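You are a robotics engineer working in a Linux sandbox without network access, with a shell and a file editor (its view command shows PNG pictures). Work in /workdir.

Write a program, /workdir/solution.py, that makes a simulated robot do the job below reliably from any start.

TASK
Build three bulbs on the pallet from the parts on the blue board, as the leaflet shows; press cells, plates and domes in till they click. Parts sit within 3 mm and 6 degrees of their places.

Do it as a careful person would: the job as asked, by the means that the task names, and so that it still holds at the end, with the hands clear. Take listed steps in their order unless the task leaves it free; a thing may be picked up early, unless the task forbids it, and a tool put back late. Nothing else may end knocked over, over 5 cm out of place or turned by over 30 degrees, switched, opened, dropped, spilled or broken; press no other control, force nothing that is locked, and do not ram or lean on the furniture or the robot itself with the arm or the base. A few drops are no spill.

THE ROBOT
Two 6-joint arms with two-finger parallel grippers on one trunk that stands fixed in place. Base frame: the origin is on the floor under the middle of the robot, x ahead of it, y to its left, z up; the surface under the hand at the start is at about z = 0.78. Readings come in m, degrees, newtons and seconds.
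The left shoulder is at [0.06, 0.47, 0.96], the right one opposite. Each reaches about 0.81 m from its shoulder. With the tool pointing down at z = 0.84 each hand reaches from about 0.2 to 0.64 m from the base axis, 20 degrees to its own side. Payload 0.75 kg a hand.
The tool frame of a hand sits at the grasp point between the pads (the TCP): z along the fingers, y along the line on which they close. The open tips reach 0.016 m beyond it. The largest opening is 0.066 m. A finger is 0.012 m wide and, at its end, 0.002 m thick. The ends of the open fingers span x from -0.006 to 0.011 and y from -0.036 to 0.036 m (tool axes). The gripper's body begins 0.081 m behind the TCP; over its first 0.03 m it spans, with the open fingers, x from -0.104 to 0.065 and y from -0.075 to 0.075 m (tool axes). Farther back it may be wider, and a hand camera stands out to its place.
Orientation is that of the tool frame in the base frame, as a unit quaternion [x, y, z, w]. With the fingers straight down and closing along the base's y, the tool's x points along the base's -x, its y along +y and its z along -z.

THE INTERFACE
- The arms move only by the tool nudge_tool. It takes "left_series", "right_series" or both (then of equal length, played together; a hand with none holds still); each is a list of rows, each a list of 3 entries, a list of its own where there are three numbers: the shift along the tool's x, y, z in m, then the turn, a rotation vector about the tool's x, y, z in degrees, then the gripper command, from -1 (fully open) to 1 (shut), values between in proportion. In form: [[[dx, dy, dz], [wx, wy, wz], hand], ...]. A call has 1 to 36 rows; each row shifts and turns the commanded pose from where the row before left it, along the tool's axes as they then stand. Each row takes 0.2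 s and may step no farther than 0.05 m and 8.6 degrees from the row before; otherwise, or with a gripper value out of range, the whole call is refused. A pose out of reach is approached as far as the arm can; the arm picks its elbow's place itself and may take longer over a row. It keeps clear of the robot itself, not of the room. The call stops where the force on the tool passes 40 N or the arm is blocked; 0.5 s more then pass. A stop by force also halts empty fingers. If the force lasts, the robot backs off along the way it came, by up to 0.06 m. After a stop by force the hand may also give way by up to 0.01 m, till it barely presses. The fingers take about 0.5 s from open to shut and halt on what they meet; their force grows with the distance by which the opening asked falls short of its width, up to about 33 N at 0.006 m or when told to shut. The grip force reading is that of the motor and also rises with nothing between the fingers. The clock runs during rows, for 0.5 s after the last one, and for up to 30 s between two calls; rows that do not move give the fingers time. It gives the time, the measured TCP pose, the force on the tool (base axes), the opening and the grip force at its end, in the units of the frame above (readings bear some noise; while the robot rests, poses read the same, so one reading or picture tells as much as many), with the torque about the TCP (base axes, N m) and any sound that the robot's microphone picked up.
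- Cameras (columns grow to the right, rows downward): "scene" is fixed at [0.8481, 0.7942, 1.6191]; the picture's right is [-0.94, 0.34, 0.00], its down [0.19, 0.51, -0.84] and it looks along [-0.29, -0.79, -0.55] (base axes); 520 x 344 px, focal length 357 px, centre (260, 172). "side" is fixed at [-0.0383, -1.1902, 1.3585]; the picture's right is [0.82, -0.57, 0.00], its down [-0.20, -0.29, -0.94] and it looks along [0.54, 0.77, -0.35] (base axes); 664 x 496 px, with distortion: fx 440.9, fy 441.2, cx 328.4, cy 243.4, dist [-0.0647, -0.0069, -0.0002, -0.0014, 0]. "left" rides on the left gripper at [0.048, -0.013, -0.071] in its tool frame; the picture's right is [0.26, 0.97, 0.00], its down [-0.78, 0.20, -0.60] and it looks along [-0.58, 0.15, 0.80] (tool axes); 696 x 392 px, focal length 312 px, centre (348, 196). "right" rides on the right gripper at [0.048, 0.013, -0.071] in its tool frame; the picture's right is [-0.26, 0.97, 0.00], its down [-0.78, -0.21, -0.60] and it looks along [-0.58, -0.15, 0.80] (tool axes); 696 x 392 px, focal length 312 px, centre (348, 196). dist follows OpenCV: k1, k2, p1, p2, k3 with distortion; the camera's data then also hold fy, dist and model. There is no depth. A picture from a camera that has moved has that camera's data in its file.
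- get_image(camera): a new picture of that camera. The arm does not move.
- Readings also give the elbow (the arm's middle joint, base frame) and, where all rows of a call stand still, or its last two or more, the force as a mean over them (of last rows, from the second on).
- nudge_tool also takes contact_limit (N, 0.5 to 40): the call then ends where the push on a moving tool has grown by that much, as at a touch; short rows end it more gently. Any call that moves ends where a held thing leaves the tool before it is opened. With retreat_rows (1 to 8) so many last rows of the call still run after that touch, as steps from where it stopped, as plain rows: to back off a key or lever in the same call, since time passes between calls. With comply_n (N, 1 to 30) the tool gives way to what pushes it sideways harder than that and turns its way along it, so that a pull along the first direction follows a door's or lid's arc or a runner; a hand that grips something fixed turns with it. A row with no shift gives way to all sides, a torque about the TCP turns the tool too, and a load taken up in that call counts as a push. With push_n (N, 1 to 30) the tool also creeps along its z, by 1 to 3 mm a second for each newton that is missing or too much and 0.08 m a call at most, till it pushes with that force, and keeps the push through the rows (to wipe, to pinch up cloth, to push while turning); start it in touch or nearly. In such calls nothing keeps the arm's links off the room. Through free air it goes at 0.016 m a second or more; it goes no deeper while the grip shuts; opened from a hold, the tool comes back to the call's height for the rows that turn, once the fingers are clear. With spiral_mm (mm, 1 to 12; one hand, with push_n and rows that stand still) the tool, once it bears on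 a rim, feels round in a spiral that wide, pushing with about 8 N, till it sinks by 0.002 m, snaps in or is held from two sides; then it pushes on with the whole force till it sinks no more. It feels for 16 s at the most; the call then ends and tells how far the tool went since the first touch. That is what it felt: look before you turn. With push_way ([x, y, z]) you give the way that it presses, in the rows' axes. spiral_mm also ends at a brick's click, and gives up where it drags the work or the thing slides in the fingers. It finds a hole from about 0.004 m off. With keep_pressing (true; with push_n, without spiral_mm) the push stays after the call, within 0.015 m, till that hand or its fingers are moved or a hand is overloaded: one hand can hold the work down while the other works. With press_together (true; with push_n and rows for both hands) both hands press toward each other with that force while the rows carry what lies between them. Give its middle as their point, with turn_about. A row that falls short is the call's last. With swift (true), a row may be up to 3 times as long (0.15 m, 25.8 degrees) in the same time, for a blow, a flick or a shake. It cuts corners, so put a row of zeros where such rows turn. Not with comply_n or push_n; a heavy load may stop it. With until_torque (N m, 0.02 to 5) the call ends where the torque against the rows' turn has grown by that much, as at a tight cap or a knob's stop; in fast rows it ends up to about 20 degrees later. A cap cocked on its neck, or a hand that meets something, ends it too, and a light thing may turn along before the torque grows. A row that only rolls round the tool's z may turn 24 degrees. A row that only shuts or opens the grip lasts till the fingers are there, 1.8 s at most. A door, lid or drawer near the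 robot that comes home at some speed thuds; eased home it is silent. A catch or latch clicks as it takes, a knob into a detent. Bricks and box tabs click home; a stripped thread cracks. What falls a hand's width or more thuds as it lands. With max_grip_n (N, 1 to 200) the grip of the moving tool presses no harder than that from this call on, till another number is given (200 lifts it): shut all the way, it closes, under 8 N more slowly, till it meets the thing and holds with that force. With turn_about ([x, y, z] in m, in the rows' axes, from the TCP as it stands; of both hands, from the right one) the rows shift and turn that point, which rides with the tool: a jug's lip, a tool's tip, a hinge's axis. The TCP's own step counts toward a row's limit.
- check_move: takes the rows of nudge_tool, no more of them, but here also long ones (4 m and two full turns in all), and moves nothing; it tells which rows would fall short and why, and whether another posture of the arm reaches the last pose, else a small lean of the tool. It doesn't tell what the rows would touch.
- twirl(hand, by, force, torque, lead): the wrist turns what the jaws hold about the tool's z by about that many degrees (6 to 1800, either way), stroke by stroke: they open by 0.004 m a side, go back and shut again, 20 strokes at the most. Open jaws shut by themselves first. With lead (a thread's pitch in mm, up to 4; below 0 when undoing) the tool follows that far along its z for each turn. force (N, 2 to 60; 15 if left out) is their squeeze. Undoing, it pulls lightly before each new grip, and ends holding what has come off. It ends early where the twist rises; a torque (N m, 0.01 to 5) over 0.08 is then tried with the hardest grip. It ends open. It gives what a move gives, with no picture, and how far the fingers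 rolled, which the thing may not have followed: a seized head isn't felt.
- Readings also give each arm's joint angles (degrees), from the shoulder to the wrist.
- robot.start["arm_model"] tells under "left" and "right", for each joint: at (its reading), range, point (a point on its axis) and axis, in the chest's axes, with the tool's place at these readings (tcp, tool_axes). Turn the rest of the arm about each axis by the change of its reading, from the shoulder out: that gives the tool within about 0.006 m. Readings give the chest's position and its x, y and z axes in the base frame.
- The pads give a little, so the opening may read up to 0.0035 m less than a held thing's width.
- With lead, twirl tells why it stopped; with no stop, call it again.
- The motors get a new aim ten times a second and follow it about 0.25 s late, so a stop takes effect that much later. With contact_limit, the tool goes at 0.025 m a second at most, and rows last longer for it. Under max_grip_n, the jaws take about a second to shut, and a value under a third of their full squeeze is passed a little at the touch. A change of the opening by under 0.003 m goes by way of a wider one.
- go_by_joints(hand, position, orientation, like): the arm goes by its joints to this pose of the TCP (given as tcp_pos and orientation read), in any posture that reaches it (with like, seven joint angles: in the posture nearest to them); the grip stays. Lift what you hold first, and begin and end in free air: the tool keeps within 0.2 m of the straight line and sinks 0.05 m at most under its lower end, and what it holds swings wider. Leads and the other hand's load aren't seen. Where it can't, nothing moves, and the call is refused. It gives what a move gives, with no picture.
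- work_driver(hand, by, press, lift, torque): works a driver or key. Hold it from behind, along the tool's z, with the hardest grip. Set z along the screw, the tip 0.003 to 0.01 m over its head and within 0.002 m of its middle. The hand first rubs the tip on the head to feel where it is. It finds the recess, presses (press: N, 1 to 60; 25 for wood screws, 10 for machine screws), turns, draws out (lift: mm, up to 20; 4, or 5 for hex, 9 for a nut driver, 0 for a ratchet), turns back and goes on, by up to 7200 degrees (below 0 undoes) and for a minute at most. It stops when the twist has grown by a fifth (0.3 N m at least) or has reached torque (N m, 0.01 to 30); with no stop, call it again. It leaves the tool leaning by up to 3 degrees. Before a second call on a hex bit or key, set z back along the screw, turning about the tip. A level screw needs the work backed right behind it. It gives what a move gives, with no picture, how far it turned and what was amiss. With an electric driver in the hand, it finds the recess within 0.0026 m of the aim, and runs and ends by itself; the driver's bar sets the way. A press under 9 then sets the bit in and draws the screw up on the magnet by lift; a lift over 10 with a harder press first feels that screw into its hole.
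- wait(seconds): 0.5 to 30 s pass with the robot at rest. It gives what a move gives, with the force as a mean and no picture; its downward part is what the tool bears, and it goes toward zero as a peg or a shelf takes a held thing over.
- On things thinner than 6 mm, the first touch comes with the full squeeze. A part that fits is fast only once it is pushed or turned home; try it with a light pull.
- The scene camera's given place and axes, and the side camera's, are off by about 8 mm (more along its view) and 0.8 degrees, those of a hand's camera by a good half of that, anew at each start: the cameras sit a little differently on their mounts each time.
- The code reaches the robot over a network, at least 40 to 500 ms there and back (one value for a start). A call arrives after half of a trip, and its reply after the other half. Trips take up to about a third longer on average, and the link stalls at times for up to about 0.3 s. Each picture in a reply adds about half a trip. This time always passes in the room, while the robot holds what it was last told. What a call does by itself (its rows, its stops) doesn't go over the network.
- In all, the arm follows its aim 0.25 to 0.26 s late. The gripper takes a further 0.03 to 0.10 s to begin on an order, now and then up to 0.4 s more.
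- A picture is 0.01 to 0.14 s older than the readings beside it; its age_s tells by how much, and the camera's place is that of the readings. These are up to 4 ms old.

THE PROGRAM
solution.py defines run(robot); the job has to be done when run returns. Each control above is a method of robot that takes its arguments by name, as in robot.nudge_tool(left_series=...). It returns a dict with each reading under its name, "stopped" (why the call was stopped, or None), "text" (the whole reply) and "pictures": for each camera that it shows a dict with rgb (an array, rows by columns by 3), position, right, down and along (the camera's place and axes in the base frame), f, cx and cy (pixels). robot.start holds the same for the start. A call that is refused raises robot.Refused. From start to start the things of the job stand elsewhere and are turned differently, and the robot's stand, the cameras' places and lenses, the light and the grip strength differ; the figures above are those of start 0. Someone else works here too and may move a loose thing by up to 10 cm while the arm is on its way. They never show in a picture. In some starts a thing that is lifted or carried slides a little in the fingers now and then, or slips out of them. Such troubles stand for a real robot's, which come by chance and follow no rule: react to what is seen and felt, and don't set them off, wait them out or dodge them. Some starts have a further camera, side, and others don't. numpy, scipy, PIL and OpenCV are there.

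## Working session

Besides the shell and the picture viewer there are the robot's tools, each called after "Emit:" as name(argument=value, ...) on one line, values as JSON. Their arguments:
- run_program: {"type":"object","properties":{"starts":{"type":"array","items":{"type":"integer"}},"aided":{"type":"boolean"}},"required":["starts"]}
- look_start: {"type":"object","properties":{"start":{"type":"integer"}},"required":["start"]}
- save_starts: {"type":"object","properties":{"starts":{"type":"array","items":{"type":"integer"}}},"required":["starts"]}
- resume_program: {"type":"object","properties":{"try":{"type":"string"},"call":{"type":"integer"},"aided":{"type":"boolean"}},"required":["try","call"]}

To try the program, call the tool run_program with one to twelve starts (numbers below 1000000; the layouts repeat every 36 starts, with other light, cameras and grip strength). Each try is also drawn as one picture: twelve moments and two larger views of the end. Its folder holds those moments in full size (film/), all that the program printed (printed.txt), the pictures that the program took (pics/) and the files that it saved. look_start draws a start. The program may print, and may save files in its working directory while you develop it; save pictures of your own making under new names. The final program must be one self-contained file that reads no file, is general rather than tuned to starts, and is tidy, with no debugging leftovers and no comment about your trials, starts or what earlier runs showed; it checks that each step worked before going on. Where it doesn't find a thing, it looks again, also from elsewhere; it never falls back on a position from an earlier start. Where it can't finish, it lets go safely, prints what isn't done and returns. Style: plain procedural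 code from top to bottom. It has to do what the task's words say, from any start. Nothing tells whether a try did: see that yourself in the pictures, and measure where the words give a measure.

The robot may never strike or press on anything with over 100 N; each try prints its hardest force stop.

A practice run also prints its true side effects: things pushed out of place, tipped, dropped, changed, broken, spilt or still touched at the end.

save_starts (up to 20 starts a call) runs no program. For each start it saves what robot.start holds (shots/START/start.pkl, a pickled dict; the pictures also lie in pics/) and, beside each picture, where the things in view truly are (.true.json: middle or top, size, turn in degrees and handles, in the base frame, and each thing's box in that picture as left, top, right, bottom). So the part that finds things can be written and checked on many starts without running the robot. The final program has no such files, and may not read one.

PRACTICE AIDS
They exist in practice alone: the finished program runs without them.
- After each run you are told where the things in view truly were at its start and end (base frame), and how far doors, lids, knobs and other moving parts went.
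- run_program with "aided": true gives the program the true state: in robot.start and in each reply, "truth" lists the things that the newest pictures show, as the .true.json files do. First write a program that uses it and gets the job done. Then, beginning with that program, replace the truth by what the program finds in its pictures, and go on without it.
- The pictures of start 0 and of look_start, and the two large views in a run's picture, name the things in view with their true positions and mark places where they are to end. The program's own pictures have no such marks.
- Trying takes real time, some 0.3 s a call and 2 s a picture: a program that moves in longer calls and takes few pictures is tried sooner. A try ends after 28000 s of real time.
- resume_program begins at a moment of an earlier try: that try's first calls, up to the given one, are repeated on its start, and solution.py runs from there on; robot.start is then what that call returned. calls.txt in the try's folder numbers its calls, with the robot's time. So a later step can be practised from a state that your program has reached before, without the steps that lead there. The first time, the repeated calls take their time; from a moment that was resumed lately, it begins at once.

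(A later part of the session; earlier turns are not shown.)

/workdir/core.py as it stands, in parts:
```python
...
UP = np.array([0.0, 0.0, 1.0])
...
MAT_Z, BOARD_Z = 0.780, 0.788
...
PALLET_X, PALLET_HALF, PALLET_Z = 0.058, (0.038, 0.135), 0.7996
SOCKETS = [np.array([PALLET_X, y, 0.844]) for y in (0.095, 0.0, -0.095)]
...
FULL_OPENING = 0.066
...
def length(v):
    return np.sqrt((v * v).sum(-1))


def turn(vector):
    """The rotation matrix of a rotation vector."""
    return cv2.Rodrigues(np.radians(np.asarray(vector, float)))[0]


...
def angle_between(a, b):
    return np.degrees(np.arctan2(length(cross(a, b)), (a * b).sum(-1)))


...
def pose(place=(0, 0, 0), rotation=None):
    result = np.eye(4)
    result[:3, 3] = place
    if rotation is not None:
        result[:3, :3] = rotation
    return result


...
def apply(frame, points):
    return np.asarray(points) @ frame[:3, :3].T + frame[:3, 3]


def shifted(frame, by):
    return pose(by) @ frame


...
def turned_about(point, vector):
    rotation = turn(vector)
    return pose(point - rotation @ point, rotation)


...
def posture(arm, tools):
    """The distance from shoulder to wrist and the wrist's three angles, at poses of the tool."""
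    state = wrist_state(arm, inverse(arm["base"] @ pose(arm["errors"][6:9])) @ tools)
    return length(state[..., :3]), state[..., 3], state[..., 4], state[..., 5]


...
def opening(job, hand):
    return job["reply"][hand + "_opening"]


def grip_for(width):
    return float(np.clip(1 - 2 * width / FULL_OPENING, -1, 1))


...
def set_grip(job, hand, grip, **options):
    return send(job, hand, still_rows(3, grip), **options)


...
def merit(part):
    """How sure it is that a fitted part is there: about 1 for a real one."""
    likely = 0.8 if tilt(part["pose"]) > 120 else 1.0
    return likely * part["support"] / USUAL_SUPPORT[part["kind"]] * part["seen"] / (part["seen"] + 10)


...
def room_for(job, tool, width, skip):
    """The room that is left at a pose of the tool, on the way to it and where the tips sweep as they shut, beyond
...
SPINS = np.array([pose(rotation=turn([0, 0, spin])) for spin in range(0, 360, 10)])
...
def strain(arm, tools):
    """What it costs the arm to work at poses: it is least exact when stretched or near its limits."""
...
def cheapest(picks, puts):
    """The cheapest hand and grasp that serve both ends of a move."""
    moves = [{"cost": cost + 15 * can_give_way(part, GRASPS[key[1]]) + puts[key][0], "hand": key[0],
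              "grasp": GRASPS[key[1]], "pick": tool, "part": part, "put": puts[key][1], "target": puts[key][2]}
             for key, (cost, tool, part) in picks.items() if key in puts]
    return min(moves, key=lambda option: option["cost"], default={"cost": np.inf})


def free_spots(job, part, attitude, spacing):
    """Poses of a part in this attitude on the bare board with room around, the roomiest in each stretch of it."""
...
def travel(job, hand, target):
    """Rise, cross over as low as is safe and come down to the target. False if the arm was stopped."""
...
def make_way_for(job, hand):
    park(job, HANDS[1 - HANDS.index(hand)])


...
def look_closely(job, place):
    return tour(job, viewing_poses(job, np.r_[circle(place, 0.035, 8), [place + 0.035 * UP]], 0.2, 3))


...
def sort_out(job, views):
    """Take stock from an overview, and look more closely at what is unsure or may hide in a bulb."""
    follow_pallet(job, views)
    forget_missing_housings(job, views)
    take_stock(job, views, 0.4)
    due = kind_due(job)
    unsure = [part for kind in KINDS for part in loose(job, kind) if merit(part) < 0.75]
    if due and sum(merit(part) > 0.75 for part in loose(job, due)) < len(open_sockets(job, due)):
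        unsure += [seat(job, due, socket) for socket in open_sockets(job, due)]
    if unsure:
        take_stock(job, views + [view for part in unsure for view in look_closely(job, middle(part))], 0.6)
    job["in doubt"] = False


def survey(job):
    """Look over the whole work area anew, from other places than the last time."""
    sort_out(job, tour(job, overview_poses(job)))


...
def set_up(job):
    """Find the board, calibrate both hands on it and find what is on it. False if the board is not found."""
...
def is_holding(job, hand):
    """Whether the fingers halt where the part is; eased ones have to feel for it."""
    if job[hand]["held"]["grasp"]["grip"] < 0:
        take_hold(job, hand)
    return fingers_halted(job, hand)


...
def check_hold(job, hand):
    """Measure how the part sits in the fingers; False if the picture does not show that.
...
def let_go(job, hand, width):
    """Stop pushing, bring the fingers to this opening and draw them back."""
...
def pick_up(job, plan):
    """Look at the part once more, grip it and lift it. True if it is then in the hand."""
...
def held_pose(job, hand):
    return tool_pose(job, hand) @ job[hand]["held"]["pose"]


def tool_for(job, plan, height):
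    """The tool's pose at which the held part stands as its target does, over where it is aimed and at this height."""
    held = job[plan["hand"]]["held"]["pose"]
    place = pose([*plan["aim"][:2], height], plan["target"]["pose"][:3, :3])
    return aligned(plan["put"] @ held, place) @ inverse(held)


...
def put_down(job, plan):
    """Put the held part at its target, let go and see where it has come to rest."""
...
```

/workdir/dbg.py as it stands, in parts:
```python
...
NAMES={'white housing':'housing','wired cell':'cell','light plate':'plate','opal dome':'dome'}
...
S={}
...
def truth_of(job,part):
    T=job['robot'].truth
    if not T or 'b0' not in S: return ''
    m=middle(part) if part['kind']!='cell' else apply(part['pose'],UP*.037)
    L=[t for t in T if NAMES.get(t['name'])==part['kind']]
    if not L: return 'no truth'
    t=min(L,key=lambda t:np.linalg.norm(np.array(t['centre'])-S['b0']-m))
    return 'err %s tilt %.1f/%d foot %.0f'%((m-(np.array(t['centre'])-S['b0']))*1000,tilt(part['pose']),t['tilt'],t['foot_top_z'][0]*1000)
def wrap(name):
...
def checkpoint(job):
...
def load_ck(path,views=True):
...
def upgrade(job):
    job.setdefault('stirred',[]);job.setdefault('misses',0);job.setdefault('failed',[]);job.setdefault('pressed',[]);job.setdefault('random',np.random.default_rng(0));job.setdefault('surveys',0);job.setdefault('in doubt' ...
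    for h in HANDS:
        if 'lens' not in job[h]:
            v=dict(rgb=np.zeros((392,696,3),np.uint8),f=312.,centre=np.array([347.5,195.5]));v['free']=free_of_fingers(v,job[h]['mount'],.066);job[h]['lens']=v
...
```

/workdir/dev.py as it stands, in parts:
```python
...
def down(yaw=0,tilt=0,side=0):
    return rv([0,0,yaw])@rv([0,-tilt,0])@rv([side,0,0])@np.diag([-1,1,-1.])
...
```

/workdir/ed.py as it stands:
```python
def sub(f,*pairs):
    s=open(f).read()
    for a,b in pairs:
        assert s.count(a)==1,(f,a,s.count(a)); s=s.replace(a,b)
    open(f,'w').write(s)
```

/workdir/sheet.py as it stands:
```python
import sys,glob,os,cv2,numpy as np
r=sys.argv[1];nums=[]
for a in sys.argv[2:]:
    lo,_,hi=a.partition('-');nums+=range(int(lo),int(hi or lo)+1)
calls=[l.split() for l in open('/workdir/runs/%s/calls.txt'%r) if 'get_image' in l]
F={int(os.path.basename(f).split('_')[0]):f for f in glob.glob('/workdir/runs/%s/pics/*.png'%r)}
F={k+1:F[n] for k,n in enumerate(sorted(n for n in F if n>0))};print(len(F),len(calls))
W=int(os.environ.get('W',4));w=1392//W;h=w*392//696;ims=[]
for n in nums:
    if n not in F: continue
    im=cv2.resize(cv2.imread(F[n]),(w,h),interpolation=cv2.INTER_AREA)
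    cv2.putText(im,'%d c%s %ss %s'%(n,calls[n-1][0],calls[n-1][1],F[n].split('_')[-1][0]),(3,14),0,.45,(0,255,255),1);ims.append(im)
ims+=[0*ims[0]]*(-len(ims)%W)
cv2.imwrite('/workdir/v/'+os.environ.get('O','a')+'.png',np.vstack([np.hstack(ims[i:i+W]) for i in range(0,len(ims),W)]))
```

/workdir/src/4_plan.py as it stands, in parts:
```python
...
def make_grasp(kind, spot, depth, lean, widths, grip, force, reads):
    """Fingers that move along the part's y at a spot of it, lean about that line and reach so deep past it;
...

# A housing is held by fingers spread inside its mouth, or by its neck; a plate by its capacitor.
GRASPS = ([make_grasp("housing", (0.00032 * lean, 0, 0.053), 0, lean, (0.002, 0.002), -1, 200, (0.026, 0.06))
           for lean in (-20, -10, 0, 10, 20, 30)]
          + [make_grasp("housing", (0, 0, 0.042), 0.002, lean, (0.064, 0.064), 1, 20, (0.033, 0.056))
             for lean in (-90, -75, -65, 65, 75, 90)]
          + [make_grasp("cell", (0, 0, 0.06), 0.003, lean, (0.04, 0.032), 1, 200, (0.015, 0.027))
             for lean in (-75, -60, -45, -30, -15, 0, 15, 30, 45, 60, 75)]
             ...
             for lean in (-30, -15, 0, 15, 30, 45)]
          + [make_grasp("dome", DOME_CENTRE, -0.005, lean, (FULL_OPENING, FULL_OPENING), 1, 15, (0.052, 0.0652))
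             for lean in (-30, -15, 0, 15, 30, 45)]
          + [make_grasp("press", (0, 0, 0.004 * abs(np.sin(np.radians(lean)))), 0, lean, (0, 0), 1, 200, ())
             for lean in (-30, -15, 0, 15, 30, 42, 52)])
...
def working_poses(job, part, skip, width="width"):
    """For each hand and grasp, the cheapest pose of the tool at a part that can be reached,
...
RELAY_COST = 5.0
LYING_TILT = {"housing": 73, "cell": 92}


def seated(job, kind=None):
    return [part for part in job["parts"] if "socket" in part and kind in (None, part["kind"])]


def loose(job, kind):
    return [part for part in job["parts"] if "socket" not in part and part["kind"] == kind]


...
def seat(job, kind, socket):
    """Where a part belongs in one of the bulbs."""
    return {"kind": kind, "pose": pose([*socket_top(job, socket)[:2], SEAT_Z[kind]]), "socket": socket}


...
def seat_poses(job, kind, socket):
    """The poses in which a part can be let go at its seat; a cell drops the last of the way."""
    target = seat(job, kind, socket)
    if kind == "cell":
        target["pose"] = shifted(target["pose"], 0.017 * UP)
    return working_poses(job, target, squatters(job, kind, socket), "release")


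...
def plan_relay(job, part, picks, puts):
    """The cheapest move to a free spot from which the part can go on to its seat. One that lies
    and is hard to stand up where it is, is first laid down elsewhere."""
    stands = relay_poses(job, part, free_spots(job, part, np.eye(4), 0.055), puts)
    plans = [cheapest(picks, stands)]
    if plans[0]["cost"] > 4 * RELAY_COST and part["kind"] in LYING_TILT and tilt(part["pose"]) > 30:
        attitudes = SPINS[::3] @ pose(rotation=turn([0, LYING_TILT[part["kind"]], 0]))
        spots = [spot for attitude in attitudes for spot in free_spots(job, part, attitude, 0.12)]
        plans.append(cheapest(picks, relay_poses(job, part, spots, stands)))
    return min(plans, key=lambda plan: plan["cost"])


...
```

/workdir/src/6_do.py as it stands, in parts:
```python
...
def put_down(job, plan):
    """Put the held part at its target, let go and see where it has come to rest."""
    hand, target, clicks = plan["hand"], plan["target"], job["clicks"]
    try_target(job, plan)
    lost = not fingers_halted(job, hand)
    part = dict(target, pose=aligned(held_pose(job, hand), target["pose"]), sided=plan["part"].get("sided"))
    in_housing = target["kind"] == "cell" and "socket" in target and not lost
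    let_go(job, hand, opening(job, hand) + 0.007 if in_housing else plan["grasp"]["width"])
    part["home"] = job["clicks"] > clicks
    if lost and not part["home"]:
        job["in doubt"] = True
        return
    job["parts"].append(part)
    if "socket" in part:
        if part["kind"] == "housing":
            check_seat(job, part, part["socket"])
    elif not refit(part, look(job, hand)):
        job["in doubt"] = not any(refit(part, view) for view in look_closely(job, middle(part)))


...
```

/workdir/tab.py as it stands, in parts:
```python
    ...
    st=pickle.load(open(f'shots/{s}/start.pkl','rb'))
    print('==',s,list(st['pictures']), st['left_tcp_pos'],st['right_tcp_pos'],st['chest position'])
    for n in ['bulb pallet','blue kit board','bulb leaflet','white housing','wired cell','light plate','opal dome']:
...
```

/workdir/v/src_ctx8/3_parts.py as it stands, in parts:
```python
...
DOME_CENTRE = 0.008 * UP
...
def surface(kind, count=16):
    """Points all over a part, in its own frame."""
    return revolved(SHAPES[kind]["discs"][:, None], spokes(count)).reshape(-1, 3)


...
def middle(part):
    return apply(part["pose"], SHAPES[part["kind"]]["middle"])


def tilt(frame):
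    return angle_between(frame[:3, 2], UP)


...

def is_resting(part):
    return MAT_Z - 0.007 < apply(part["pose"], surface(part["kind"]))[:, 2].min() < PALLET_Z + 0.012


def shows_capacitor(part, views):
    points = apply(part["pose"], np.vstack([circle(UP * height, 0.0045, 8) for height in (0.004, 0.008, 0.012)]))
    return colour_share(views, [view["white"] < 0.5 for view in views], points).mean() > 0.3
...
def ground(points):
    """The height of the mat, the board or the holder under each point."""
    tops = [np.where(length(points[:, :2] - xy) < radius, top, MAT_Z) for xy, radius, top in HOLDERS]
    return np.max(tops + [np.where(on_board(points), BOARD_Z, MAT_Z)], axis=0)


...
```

```bash
cd /workdir; O=a python3 sheet.py 045_start255 23-25 46-48 69-71; cat src/1_base.py | sed -n 150,383p
```

```text
127 127
    rise = np.arcsin(span[..., 2:] / reach) + np.arccos(np.minimum(cosine, 1.0))
    elbow = shoulder + UPPER_ARM * (np.cos(rise) * out + np.sin(rise) * UP)
    fore = unit(wrist - elbow)
    return [UP, side, side, fore, unit(cross(fore, along)), along], [shoulder, shoulder, elbow] + [wrist] * 3


def true_pose(arm, read, errors=None):
    """Where the tool truly is, in the board's frame, when the motors read this pose."""
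    errors = arm["errors"] if errors is None else errors
    result = arm["base"] @ pose(errors[6:9]) @ turned_about(arm["shoulder"], [*errors[9:11], 0])
    for axis, point, offset in zip(*linkage(arm, read), errors):
        result = result @ turned_about(point, axis * offset)
    return result @ read @ pose(errors[11:14], turn(errors[14:17]))


def pose_to_read(arm, target):
    """The reading at which the tool is truly at the target."""
    read = inverse(arm["base"]) @ target
    for _ in range(4):
        read = read @ inverse(true_pose(arm, read)) @ target
    return read


def wrist_state(arm, read):
    """The wrist's place from the shoulder, and its twist, bend and roll."""
    (_, side, _, fore, bend, along), points = linkage(arm, read)
    angles = angle_about(side, bend, fore), angle_between(fore, along), angle_about(bend, read[..., :3, 1], along)
    return np.concatenate([points[3] - points[0], np.stack(angles, -1)], -1)


def tool_axes(arm, state):
    """The tool's axes, as the motors read them, in a state of the wrist."""
    (_, side, _, fore, _, _), _ = linkage(arm, pose(arm["shoulder"] + state[:3] + WRIST_TO_TCP * UP))
    bend = turn(fore * state[3]) @ side
    along = turn(bend * state[4]) @ fore
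    across = turn(along * state[5]) @ bend
    return np.c_[cross(across, along), across, along]


def posture(arm, tools):
    """The distance from shoulder to wrist and the wrist's three angles, at poses of the tool."""
    state = wrist_state(arm, inverse(arm["base"] @ pose(arm["errors"][6:9])) @ tools)
    return length(state[..., :3]), state[..., 3], state[..., 4], state[..., 5]


def reachable(arm, tools, stretch=0.596):
    reach, twist, bend, roll = posture(arm, tools)
    return (0.16 < reach) & (reach < stretch) & (abs(twist) < 120) & (12 < bend) & (bend < 121) & (abs(roll) < 165)


def within_reach(arm, read, stretch):
    """A reading itself, or else the same drawn in towards the shoulder."""
    span = read[:3, 3] - WRIST_TO_TCP * read[:3, 2] - arm["shoulder"]
    most = np.sqrt(stretch ** 2 - span[2] ** 2)
    return shifted(read, unit(span * [1, 1, 0]) * min(most - np.hypot(*span[:2]), 0))


def outward(arm, place):
    """The direction, as a yaw, in which the arm reaches out to a place."""
    way = np.asarray(place)[:2] - apply(arm["base"], arm["shoulder"])[:2]
    return float(np.degrees(np.arctan2(way[1], way[0])))


def tool_pose(job, hand):
    return true_pose(job[hand], read_pose(job["reply"], hand))


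def opening(job, hand):
    return job["reply"][hand + "_opening"]


def grip_for(width):
    return float(np.clip(1 - 2 * width / FULL_OPENING, -1, 1))


def joint_slopes(arm, read):
    """The tool's shift and turn for a degree of each joint."""
    return np.array([np.r_[np.radians(cross(axis, read[:3, 3] - point)), axis]
                     for axis, point in zip(*linkage(arm, read))]).T


def joint_slopes_at(arm, read, point):
    """The same for a point of the tool."""
    matrix = joint_slopes(arm, read)
    return matrix + np.r_[np.cross(np.radians(matrix[3:].T), read[:3, :3] @ point).T, np.zeros((3, 6))]


def play(arm, read):
    """How far each joint's command may go to either side before friction lets the joint follow."""
    reach = length((read[:3, 3] - WRIST_TO_TCP * read[:3, 2] - arm["shoulder"])[:2])
    return np.array([0.3, 1.5 * reach, 0.33, 0.0, 0.0, 0.1])


def joint_step(arm, start, end):
    matrix = joint_slopes(arm, start) * np.array([200] * 3 + [1] * 3)[:, None]
    wanted = step_between(start, end) * np.array([200] * 3 + [1] * 3)
    return np.linalg.solve(matrix.T @ matrix + 1e-4 * np.eye(6), matrix.T @ wanted)


def command_for(arm, read):
    """The command that holds the tool at a reading: it leads by what weight and friction hold back."""
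    return within_reach(arm, nudged(read, joint_slopes(arm, read) @ (arm["bias"] + arm["slack"])), 0.603)


def listen(job, reply):
    """Keep count of the clicks: a snap is a part going home, a pop is one coming loose again."""
    heard = str(reply.get("heard"))
    job["clicks"] += heard.count("snap") - heard.count("pop")
    return reply


def send(job, hand, rows, **options):
    """Play rows on one hand, and keep track of the pose that it is commanded to. After a stop or
    a row out of reach that pose is no longer the sum of the rows, and is reckoned from the reading."""
    arm = job[hand]
    reply = job["reply"] = listen(job, job["robot"].nudge_tool(**{hand + "_series": rows}, **options))
    for shift, vector, _ in rows:
        arm["aim"] = arm["aim"] @ pose(shift, turn(vector))
    arm["grip"] = rows[-1][2]
    if reply["stopped"] or "out of reach" in reply["text"]:
        arm["aim"] = command_for(arm, read_pose(reply, hand))
    return reply


def row_between(start, end, grip):
    step = step_between(start, end)
    return [(start[:3, :3].T @ step[:3]).tolist(), (start[:3, :3].T @ step[3:]).tolist(), grip]


def line(start, end, pace):
    """Poses along a straight line, the start left out."""
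    step = step_between(start, end)
    count = int(max(length(step[:3]) / pace, length(step[3:]) / min(7.5, 400 * pace))) + 1
    return [nudged(start, step * (k + 1) / count) for k in range(count)]


def still_rows(count, grip):
    return [[[0, 0, 0], [0, 0, 0], grip] for _ in range(count)]


def rows_along(arm, read, path):
    """Rows that take the tool through these readings."""
    rows, aim = [], arm["aim"]
    for place in path:
        limit = play(arm, place)
        arm["slack"] = np.clip(arm["slack"] + [4, 6, 2, 0, 0, 2] * joint_step(arm, read, place), -limit, limit)
        for command in line(aim, command_for(arm, place), 0.048):
            rows.append(row_between(aim, command, arm["grip"]))
            aim = command
        read = place
    return rows


def follow(job, hand, path, free=True):
    """Play a path of readings. False if the arm was stopped. In free air, learn how far the command
    has to lead; what is more than weight can explain is an error in the reckoning of that command."""
    arm = job[hand]
    rows = rows_along(arm, read_pose(job["reply"], hand), path) + still_rows(1, arm["grip"])
    for k in range(0, len(rows), 36):
        if send(job, hand, rows[k:k + 36])["stopped"]:
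            return False
    if free:
        read = read_pose(job["reply"], hand)
        lead = joint_step(arm, read, arm["aim"]) - arm["slack"]
        arm["bias"] = np.clip(lead, -2.5, 2.5)
        arm["aim"] = nudged(arm["aim"], joint_slopes(arm, read) @ (arm["bias"] - lead))
    return True


def move(job, hand, *targets, pace):
    """Go through the poses in straight lines. False if the arm was stopped on the way."""
    path = [read_pose(job["reply"], hand)]
    for target in targets:
        path += line(path[-1], pose_to_read(job[hand], target), pace)
    return follow(job, hand, path[1:])


def miss_at(job, hand, target, point):
    """What a point of the tool still lacks to its place at the target, and what the tool lacks in turn."""
    tool = tool_pose(job, hand)
    return np.r_[apply(target, point) - apply(tool, point), step_between(tool, target)[3:]]


def advance(job, hand, target, point, way, distance, free=True):
    """Go some distance along a way, and meanwhile bring a point of the tool onto the way's line
    through its place at the target. The wrist, which runs freely, does most of that."""
    arm = job[hand]
    read = read_pose(job["reply"], hand)
    to_read = read[:3, :3] @ tool_pose(job, hand)[:3, :3].T
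    miss = miss_at(job, hand, target, point)
    aside = miss[:3] - way * (way @ miss[:3])
    gain = 0.9 if length(aside) > 0.005 else 0.65
    weights = 1 / np.array([0.0001] * 3 + [0.4] * 3)
    matrix = np.r_[joint_slopes_at(arm, read, point) * weights[:, None], np.diag(play(arm, read) / 0.07)]
    wanted = np.r_[gain * np.r_[to_read @ aside, to_read @ miss[3:]] * weights, np.zeros(6)]
    joints = np.linalg.lstsq(matrix, wanted, rcond=None)[0]
    end = shifted(nudged(read, joint_slopes(arm, read) @ joints), to_read @ way * distance)
    return follow(job, hand, line(read, end, max(0.004, abs(distance) / 6)), free)


def settle(job, hand, target, point, way, within, tries, free=True):
    """Bring a point of the tool to its place along a way: within so much aside, and so much along. It
    comes near only once it is in line. False if the arm is stopped, held up or not yet near the place."""
    arm, lag = job[hand], 0.0
    bias, miss = arm["bias"], miss_at(job, hand, target, point)
    for _ in range(tries):
        along = way @ miss[:3]
        aside, there = length(miss[:3] - along * way), abs(along) < within[1]
        if there and aside < within[0] and length(miss[3:]) < 1.8:
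            break
        distance = 0.0 if there else max(np.clip(0.8 * along, -0.012, 0.012), along - 0.018)
        distance = min(distance, max(along - 6 * (aside - 0.002), 0))
        went = advance(job, hand, target, point, way, distance, free)
        miss = miss_at(job, hand, target, point)
        lag = max(lag + min(distance, 0.012) - (along - way @ miss[:3]), 0)
        if not went or lag > 0.008:
            arm["bias"] = bias
            return False
        bias = arm["bias"] if lag < 0.003 else bias
    return length(miss[:3]) < 0.006


def bear_down(job, hand, target, point, force):
    """Press a point of the tool straight down, over its place at the target, with about this force.
    The command leads each joint by as much as the joint gives, so that the tool does not slide off."""
    arm, read = job[hand], read_pose(job["reply"], hand)
    level = pose_to_read(arm, shifted(target, -UP * miss_at(job, hand, target, point)[2]))
    torques = np.degrees(joint_slopes_at(arm, read, point)[:3].T @ (-force * UP))
    deeper = nudged(level, joint_slopes(arm, read) @ np.degrees(torques / JOINT_STIFFNESS))
    return follow(job, hand, [deeper, deeper], free=False)


def set_grip(job, hand, grip, **options):
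    return send(job, hand, still_rows(3, grip), **options)
```

View /workdir/v/a.png

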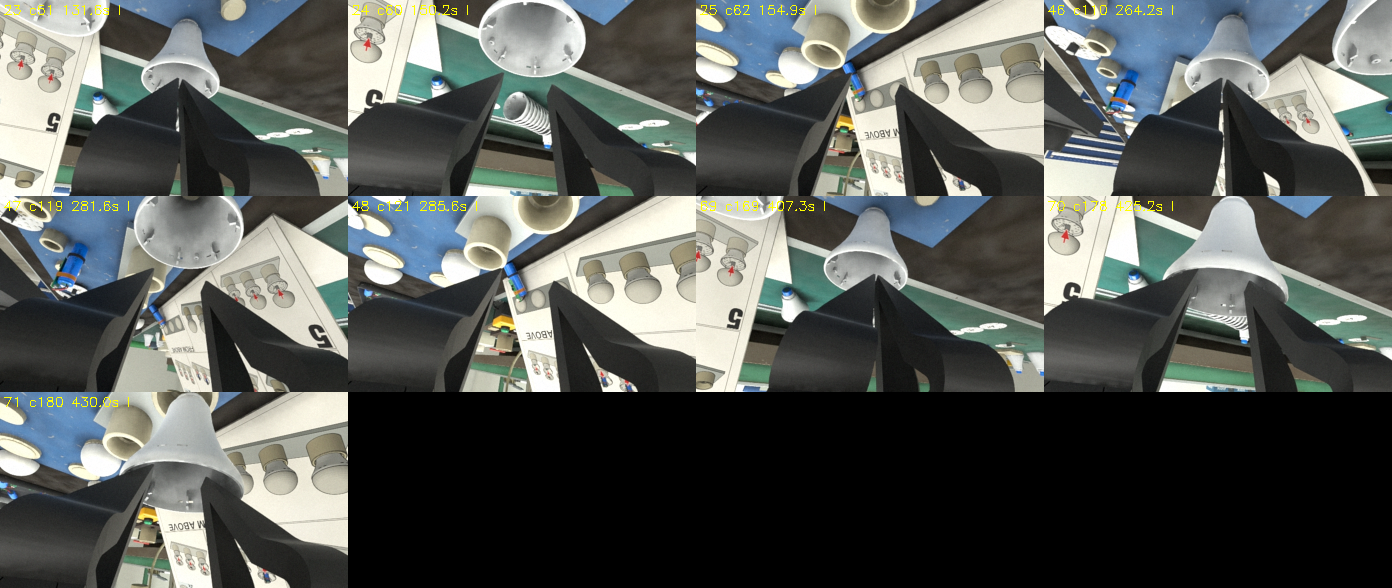

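```bash
cd /workdir; cp -r src v/src_ctx9a; python3 - <<'E'
from ed import sub
sub('src/3_parts.py',
('''def is_resting(part):
    return MAT_Z - 0.007 < apply(part["pose"], surface(part["kind"]))[:, 2].min() < PALLET_Z + 0.012
''','''def is_resting(part):
    """Whether a part is at a height where something bears it. A dome on its crown looks like one that floats."""
    points = apply(part["pose"], surface(part["kind"]))
    highest = np.median(ground(points)) + 0.016 if part["kind"] == "dome" else PALLET_Z + 0.012
    return MAT_Z - 0.007 < points[:, 2].min() < highest
'''))
sub('src/4_plan.py',
('''# A housing is held by fingers spread inside its mouth, or by its neck; a plate by its capacitor.
''','''# A housing is held by fingers spread inside its mouth, or by its neck; a plate by its capacitor,
# or across its edges if it is upside down.
'''),
('''          + [make_grasp("dome", DOME_CENTRE, -0.005, lean, (FULL_OPENING, FULL_OPENING), 1, 15, (0.052, 0.0652))
             for lean in (-30, -15, 0, 15, 30, 45)]
''','''          + [make_grasp("plate", (0, 0, 0.001), 0.004, lean, (FULL_OPENING, FULL_OPENING), 1, 10, (0.048, 0.062))
             for lean in (-125, -110, -95, 95, 110, 125)]
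          + [make_grasp("dome", DOME_CENTRE, -0.005, lean, (FULL_OPENING, FULL_OPENING), 1, 15, (0.052, 0.0652))
             for lean in (-30, -15, 0, 15, 30, 45, -125, -115, -105, 105, 115, 125)]
'''),
('''LYING_TILT = {"housing": 73, "cell": 92}
''','''# The tilts at which a housing and a cell lie, and from which a plate and a dome fall the right way up.
LYING_TILT = {"housing": 73, "cell": 92, "plate": 62, "dome": 50}
'''),
(''' and part["kind"] in LYING_TILT and tilt''',''' and tilt'''))
E
./build.sh; cat > /tmp/b.py <<'E'
import sys; sys.path.insert(0,'/workdir')
from off import *
import time
job=dbg.load_ck('/workdir/runs/045_start253/ck_467.pkl',False);dbg.upgrade(job)
p=loose(job,'dome')[0]
print(middle(p)*1000,tilt(p['pose']))
def show(p):
    t0=time.time()
    picks=working_poses(job,p,[p])
    print(' picks',[(k[0][0],GRASPS[k[1]]['lean'],round(c,1),int(angle_between(t[:3,2],-UP))) for k,(c,t,_) in picks.items()])
    m=plan_relay(job,p,picks,seat_poses(job,p['kind'],0)) if picks else {'cost':np.inf}
    if m['cost']<np.inf: print('  plan',m['hand'],m['grasp']['lean'],'%.1f'%m['cost'],m['target']['pose'][:3,3]*1000,tilt(m['target']['pose']),np.array(posture(job[m['hand']],m['pick'])),np.array(posture(job[m['hand']],m['put'])),'%.0fs'%(time.time()-t0))
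    else: print('  none')
show(p)
rng=np.random.default_rng(0)
for xy in [(-.05,-.1),(0,-.4),(.1,-.3),(-.02,.05),(.0,.25),(-.14,-.2)]:
  for kind,T in (('dome',172),('plate',151)):
    R=turn([0,0,rng.uniform(0,360)])@turn([0,T,0]);P=pose([*xy,0],R);pts=apply(P,surface(kind));P=shifted(P,UP*(ground(pts)-pts[:,2]).max())
    q={'kind':kind,'pose':P};job['parts']=seated(job)+[q];print(kind,xy,middle(q)[2]);show(q)
E
python3 /tmp/b.py
```

```text
[  14.7 -225.0  809.8] 168.65012393049992
 picks [('r', -125, np.float64(6.1), 51), ('r', -115, np.float64(6.5), 59), ('r', 125, np.float64(3.7), 49)]
  none
dome (-0.05, -0.1) 0.8129076471556165
 picks [('l', -125, np.float64(14.4), 56), ('r', -125, np.float64(7.2), 56), ('r', -115, np.float64(8.4), 67)]
  none
plate (-0.05, -0.1) 0.8050348044929581
 picks [('l', -110, np.float64(8.5), 43), ('r', -110, np.float64(8.6), 43)]
  plan left -110 29.6 [-30.0 360.0 814.2] 62.0 [  0.5  28.3  22.4 -23.7] [  0.4 -45.4  68.9 -33.1] 34s
dome (0, -0.4) 0.8003783508592697
 picks [('r', -125, np.float64(6.6), 51), ('r', -115, np.float64(10.4), 58), ('r', 125, np.float64(3.2), 49)]
  none
plate (0, -0.4) 0.7891363869508029
 picks [('r', 110, np.float64(5.2), 41), ('r', 125, np.float64(3.6), 26)]
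  plan right 110 28.9 [ -20.0 -240.0  814.2] 62.0 [ 0.5  5.5 88.4 -1.2] [  0.3 -58.0  61.1 131.4] 32s
dome (0.1, -0.3) 0.8131988112403263
 picks [('r', -125, np.float64(3.9), 47), ('r', -115, np.float64(4.3), 57), ('r', -105, np.float64(5.0), 67), ('r', 125, np.float64(3.2), 47)]
  none
plate (0.1, -0.3) 0.803034804492958
 picks [('r', -125, np.float64(4.3), 25), ('r', -110, np.float64(8.4), 43)]
  plan right -110 31.6 [  10.0 -360.0  814.2] 62.0 [   0.5   36.5   81.4 -149.8] [ 0.5 20.2 92.6 20.3] 39s
dome (-0.02, 0.05) 0.8082999619934793
 picks [('l', -125, np.float64(4.1), 47), ('r', -125, np.float64(3.8), 49)]
  none
plate (-0.02, 0.05) 0.7971363869508029
 picks []
  none
dome (0.0, 0.25) 0.8082999619934793
 picks [('l', -125, np.float64(3.9), 48), ('r', -125, np.float64(8.0), 48), ('l', -115, np.float64(7.1), 57)]
  none
plate (0.0, 0.25) 0.7971363869508029
 picks [('l', 125, np.float64(2.3), 25)]
  plan left 125 27.0 [-30.0 360.0 814.2] 62.0 [  0.5  -6.1  85.2 -12.1] [  0.4 -51.3  80.8 153.3] 32s
dome (-0.14, -0.2) 0.80138956882933
 picks [('r', -125, np.float64(4.7), 48), ('r', -115, np.float64(5.5), 58)]
  none
plate (-0.14, -0.2) 0.7891363869508029
 picks [('r', -125, np.float64(4.7), 25), ('r', -110, np.float64(5.5), 40), ('r', 125, np.float64(2.5), 26)]
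  plan right -110 28.8 [  10.0 -360.0  814.2] 62.0 [   0.4   22.8   74.5 -158.8] [ 0.5 20.2 92.6 20.3] 29s
```

```bash
cd /workdir; cat > /tmp/c.py <<'E'
import sys; sys.path.insert(0,'/workdir')
from off import *
job=dbg.load_ck('/workdir/runs/045_start253/ck_467.pkl',False);dbg.upgrade(job)
p=loose(job,'dome')[0];job['surveys']=0
for T,up in ((50,0),(50,.015),(50,.03),(40,.03),(56,0),(56,.015),(40,.05)):
    best={}
    for att in SPINS[::3]@pose(rotation=turn([0,T,0])):
        for s in free_spots(job,p,att,.12):
            s['pose']=shifted(s['pose'],up*UP)
            for k,(c,t,_) in working_poses(job,s,[p]).items():
                if abs(GRASPS[k[1]]['lean'])>90 and c<best.get(k,(99,))[0]: best[k]=(c,s['pose'][:2,3],angle_between(t[:3,2],-UP))
    print(T,up,[(k[0][0],GRASPS[k[1]]['lean'],round(float(c),1),(xy*1000).astype(int).tolist(),int(sl)) for k,(c,xy,sl) in best.items()])
E
python3 /tmp/c.py
```

```text
50 0 [('r', 105, 4.0, [79, -179], 55), ('l', 105, 3.7, [99, 276], 55), ('l', 115, 5.6, [-10, 360], 65), ('r', 115, 8.1, [19, -287], 64)]
50 0.015 [('l', 105, 3.7, [99, 276], 55), ('r', 105, 4.0, [19, -287], 55), ('r', 115, 5.0, [19, -287], 65), ('l', 115, 4.7, [99, 276], 64), ('r', -105, 2.9, [19, -287], 55), ('l', -105, 2.9, [-10, 360], 55), ('l', 125, 8.5, [-10, 360], 75)]
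50 0.03 [('l', 105, 3.6, [99, 276], 55), ('r', 105, 3.7, [-40, -59], 55), ('r', 115, 4.9, [19, -287], 65), ('l', 115, 4.7, [99, 276], 64), ('l', 125, 6.0, [99, 276], 75), ('r', -105, 2.9, [-80, -335], 55), ('l', -105, 2.9, [-80, 336], 55), ('r', 125, 6.6, [79, -179], 75)]
40 0.03 [('r', 105, 4.7, [9, -275], 65), ('l', 105, 4.5, [0, 228], 65), ('l', 115, 5.9, [-10, 360], 77), ('r', 115, 6.3, [79, -179], 75)]
56 0 [('l', 105, 3.4, [0, 240], 49), ('r', 105, 3.5, [-40, -59], 49), ('r', 115, 4.7, [19, -287], 59), ('l', 115, 4.6, [-20, 336], 59), ('r', -105, 2.6, [19, -287], 49), ('l', -105, 2.6, [0, 348], 49), ('l', 125, 7.4, [-10, 360], 69)]
56 0.015 [('l', 105, 3.2, [-40, -59], 49), ('r', 105, 3.3, [-40, 60], 49), ('r', 115, 4.5, [19, -287], 59), ('r', -105, 2.5, [-80, -335], 49), ('l', 115, 4.4, [0, 228], 58), ('l', -105, 2.6, [-80, 336], 49), ('l', 125, 5.7, [-10, 360], 69), ('r', 125, 6.1, [89, -179], 69), ('r', -115, 6.3, [19, -287], 58), ('l', -115, 6.3, [-10, 360], 58)]
40 0.05 [('l', 105, 4.5, [0, 228], 65), ('r', 105, 4.4, [-40, -59], 65), ('r', 115, 5.7, [9, -275], 75), ('l', 115, 5.7, [-10, 228], 75), ('r', -105, 3.6, [9, -275], 65), ('l', -105, 3.5, [-10, 360], 65)]
```

```bash
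cd /workdir; python3 - <<'E'
from ed import sub
sub('src/4_plan.py',
('''# The tilts at which a housing and a cell lie, and from which a plate and a dome fall the right way up.
LYING_TILT = {"housing": 73, "cell": 92, "plate": 62, "dome": 50}
''','''# The tilt at which a part is laid down, and how far over the board: a plate or a dome then tips onto its foot.
LAYING = {"housing": (73, 0), "cell": (92, 0), "plate": (56, 0.015), "dome": (53, 0.02)}
'''),
('''        attitudes = SPINS[::3] @ pose(rotation=turn([0, LYING_TILT[part["kind"]], 0]))
        spots = [spot for attitude in attitudes for spot in free_spots(job, part, attitude, 0.12)]
''','''        lean, height = LAYING[part["kind"]]
        spots = [dict(spot, pose=shifted(spot["pose"], height * UP)) for spin in SPINS[::3]
                 for spot in free_spots(job, part, spin @ pose(rotation=turn([0, lean, 0])), 0.12)]
'''),
('for lean in (-30, -15, 0, 15, 30, 45, -125, -115, -105, 105, 115, 125)]','for lean in (-30, -15, 0, 15, 30, 45, -115, -108, 115, 122, 128)]'),
('for lean in (-125, -110, -95, 95, 110, 125)]','for lean in (-118, -108, 108, 118, 128)]'),
('''    """The cheapest move to a free spot from which the part can go on to its seat. One that lies
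    and is hard to stand up where it is, is first laid down elsewhere."""''','''    """The cheapest move to a free spot from which the part can go on to its seat. One that lies
    or is upside down, and is hard to stand up at once, is first laid down elsewhere."""'''))
sub('src/6_do.py',
('''    if lost and not part["home"]:
''','''    if lost and not part["home"] or abs(plan["grasp"]["lean"]) > 90:
'''))
E
./build.sh; python3 /tmp/b.py
```

```text
[  14.7 -225.0  809.8] 168.65012393049992
 picks [('r', -115, np.float64(6.5), 59), ('r', -108, np.float64(7.5), 64), ('r', 122, np.float64(5.1), 52), ('r', 128, np.float64(3.3), 46)]
  plan right -108 24.4 [  20.0 -288.0  832.0] 52.99999999999999 [   0.5   34.6  110.2 -158.1] [ 0.4 43.9 83.6 35.6] 22s
dome (-0.05, -0.1) 0.8129076471556165
 picks [('r', -115, np.float64(8.4), 67), ('r', 128, np.float64(7.4), 44)]
  plan right 128 31.4 [  20.0 -288.0  832.0] 52.99999999999999 [  0.3 112.3  24.8  44.2] [   0.4   52.3   98.6 -149.4] 30s
plate (-0.05, -0.1) 0.8050348044929581
 picks [('l', -108, np.float64(9.3), 45), ('r', -108, np.float64(8.7), 45)]
  plan left -108 29.7 [-20.0 360.0 827.5] 56.0 [  0.5  32.9  19.1 -28.3] [  0.4 -46.3  74.2 -33.3] 25s
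dome (0, -0.4) 0.8003783508592697
 picks [('r', -115, np.float64(10.4), 58), ('r', 128, np.float64(3.0), 44)]
  plan right 128 27.0 [  20.0 -288.0  832.0] 52.99999999999999 [  0.5 -10.4  93.5  -9.5] [   0.4   52.3   98.6 -149.4] 27s
plate (0, -0.4) 0.7891363869508029
 picks [('r', 118, np.float64(3.8), 33), ('r', 128, np.float64(3.5), 23)]
  plan right 118 29.1 [ -10.0 -252.0  827.5] 56.0 [ 0.4  5.7 79.4 -1.3] [   0.5   29.8  106.2 -145.3] 29s
dome (0.1, -0.3) 0.8131988112403263
 picks [('r', -115, np.float64(4.3), 57), ('r', -108, np.float64(4.8), 64), ('r', 122, np.float64(3.2), 50), ('r', 128, np.float64(3.1), 44)]
  plan right -108 21.7 [  20.0 -288.0  832.0] 52.99999999999999 [   0.5   57.3   85.5 -140.2] [ 0.4 43.9 83.6 35.6] 19s
plate (0.1, -0.3) 0.803034804492958
 picks [('r', -118, np.float64(4.9), 33), ('r', -108, np.float64(8.5), 45)]
  plan right -108 31.1 [ -90.0 -288.0  827.5] 56.0 [   0.5   37.3   83.4 -150.1] [ 0.3 45.0 70.1 25.3] 26s
dome (-0.02, 0.05) 0.8082999619934793
 picks []
  none
plate (-0.02, 0.05) 0.7971363869508029
 picks []
  none
dome (0.0, 0.25) 0.8082999619934793
 picks [('l', -115, np.float64(7.1), 57), ('l', -108, np.float64(14.6), 64), ('l', 128, np.float64(7.4), 52)]
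  plan left 128 25.6 [-10.0 360.0 832.0] 52.99999999999999 [  0.3 -95.1  44.6 -44.1] [  0.4 -50.3  99.3 143.3] 25s
plate (0.0, 0.25) 0.7971363869508029
 picks [('l', -108, np.float64(9.7), 45), ('l', 118, np.float64(2.6), 33), ('l', 128, np.float64(2.3), 22)]
  plan left 118 25.2 [-20.0 360.0 827.5] 56.0 [  0.5 -14.1  91.1 -13.7] [  0.4 -44.9  88.4 141.4] 28s
dome (-0.14, -0.2) 0.80138956882933
 picks [('r', -115, np.float64(5.5), 58), ('r', 128, np.float64(3.2), 44)]
  plan right 128 27.2 [  20.0 -288.0  832.0] 52.99999999999999 [ 0.3 52.9 57.0 34.3] [   0.4   52.3   98.6 -149.4] 28s
plate (-0.14, -0.2) 0.7891363869508029
 picks [('r', -118, np.float64(5.1), 32), ('r', -108, np.float64(5.9), 43), ('r', 118, np.float64(2.3), 32), ('r', 128, np.float64(2.5), 23)]
  plan right 118 27.5 [ -10.0 -252.0  827.5] 56.0 [ 0.4 20.4 67.0 23.2] [   0.5   29.8  106.2 -145.3] 27s
```

```bash
cd /workdir; cat > solution.py <<'E'
import sys; sys.path.insert(0,'/workdir')
import dbg,core
from core import *
from dbg import log,S
V={'v':0}
def take_hold(job,hand):
    grasp=job[hand]['held']['grasp']
    core.set_grip(job,hand,grasp['grip'],max_grip_n=grasp['force'])
    if grasp['grip']<0:
        o=opening(job,hand);V.setdefault('g',[]).append(round(o*1000,1))
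        core.set_grip(job,hand,grip_for(max(o+.0015,.0365*V['v'])))
core.take_hold=take_hold
def truths(job,kind): return [(((np.array(t['centre'])-S['b0'])*1000).round().astype(int).tolist(),t['tilt']) for t in job['robot'].truth if dbg.NAMES.get(t['name'])==kind]
def cycles(job,n,rng):
    for k in range(n):
        opts=[]
        for p in loose(job,'housing'):
            if tilt(p['pose'])>10: continue
            picks={q:v for q,v in working_poses(job,p,[p]).items() if GRASPS[q[1]]['lean']==30 and GRASPS[q[1]]['grip']<0}
            for s in range(3):
                m=cheapest(picks,seat_poses(job,'housing',s))
                if m['cost']<9: opts.append(m)
        if not opts: return
        m=opts[rng.integers(len(opts))];hand=m['hand'];p=m['part'];V['v']=k%2;V['g']=[]
        make_way_for(job,hand);home=p['pose']
        if not core.pick_up(job,m): print('A nopick');continue
        o1=opening(job,hand);h1=core.check_hold(job,hand);m['aim']=m['target']['pose'][:3,3]
        core.travel(job,hand,tool_for(job,m,SOCKETS[0][2]+.02));h2=core.check_hold(job,hand);o2=opening(job,hand);t=tilt(held_pose(job,hand))
        ok=core.is_holding(job,hand)
        print('A v%d'%V['v'],hand[0],'twist %.0f'%posture(job[hand],m['pick'])[1],V['g'],'%.1f %.1f'%(o1*1000,o2*1000),h1,h2,'tilt %.1f'%t,'OK' if ok else 'LOST')
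        if not ok:
            let_go(job,hand,.002)
            if not h1: job['parts'].append(p)
            continue
        back=dict(m,target={'kind':'housing','pose':pose(home[:3,3])},put=m['pick'])
        for _ in range(5):
            put=turned_about(home[:3,3],UP*rng.uniform(-25,25))@m['pick']
            if strain(job[hand],put)<6 and room_for(job,put,.002,[])>0: back['put']=put;break
        core.put_down(job,back);job['in doubt']=False
def topple(job,kind,T):
    best={'cost':np.inf}
    for p in loose(job,kind):
        picks={q:v for q,v in working_poses(job,p,[p]).items() if GRASPS[q[1]]['lean']==45}
        if not picks: continue
        puts={}
        for spin in SPINS[::6]:
            for s in free_spots(job,p,spin@pose(rotation=turn([0,T,0])),.15):
                s=dict(s,pose=shifted(s['pose'],.015*UP))
                for q,(c,t,_) in working_poses(job,s,[p]).items():
                    c+=10*max(1-s['room']/.03,0)
                    if c<puts.get(q,(99,))[0]: puts[q]=(c,t,s)
        best=min(best,cheapest(picks,puts),key=lambda m:m['cost'])
        if best['cost']<20: break
    if best['cost']==np.inf: print('B no topple',kind);return
    make_way_for(job,best['hand'])
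    if core.pick_up(job,best):
        best['grasp']=dict(best['grasp'],lean=100);core.put_down(job,best)
def build(job):
    if not core.set_up(job): return ['x']
    rng=np.random.default_rng(int(job['robot'].start['left_tcp_pos'][0]*1e4))
    topple(job,'plate',112);topple(job,'dome',100)
    core.survey(job);dbg.checkpoint(job);print('ck',job['robot'].n)
    done=[]
    for kind in ('plate','dome'):
        print('B seen',kind,[((middle(p)*1000).round().astype(int).tolist(),int(tilt(p['pose'])),round(merit(p),2)) for p in loose(job,kind)])
        for p in loose(job,kind):
            if tilt(p['pose'])>90:
                picks=working_poses(job,p,[p]);m=plan_relay(job,p,picks,seat_poses(job,kind,1)) if picks else {'cost':np.inf}
                if m['cost']==np.inf: print('B no plan',kind);continue
                make_way_for(job,m['hand']);r=core.pick_up(job,m)
                if r: core.put_down(job,m)
                core.look_closely(job,m['target']['pose'][:3,3] if r else middle(p))
                c=(m['target']['pose'][:3,3] if r else middle(p))*1000
                print('B',kind,m['grasp']['lean'],'picked',r,c.round(),min(truths(job,kind),key=lambda t:length(np.array(t[0])-c),default=None))
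                for t in truths(job,kind):
                    if length(np.array(t[0])-c)<70: job['parts'].append({'kind':'dome','pose':pose(np.array(t[0])/1000-.02*UP)})
                break
    dbg.checkpoint(job);print('ck',job['robot'].n)
    cycles(job,8,rng)
    return []
core.build=build
def run(robot):
    dbg.S['cap']=700
    dbg.run(robot)
E
python3 -c "import ast;ast.parse(open('solution.py').read())"; cp solution.py v/exp_flip.py
```

```text
(no output)
```

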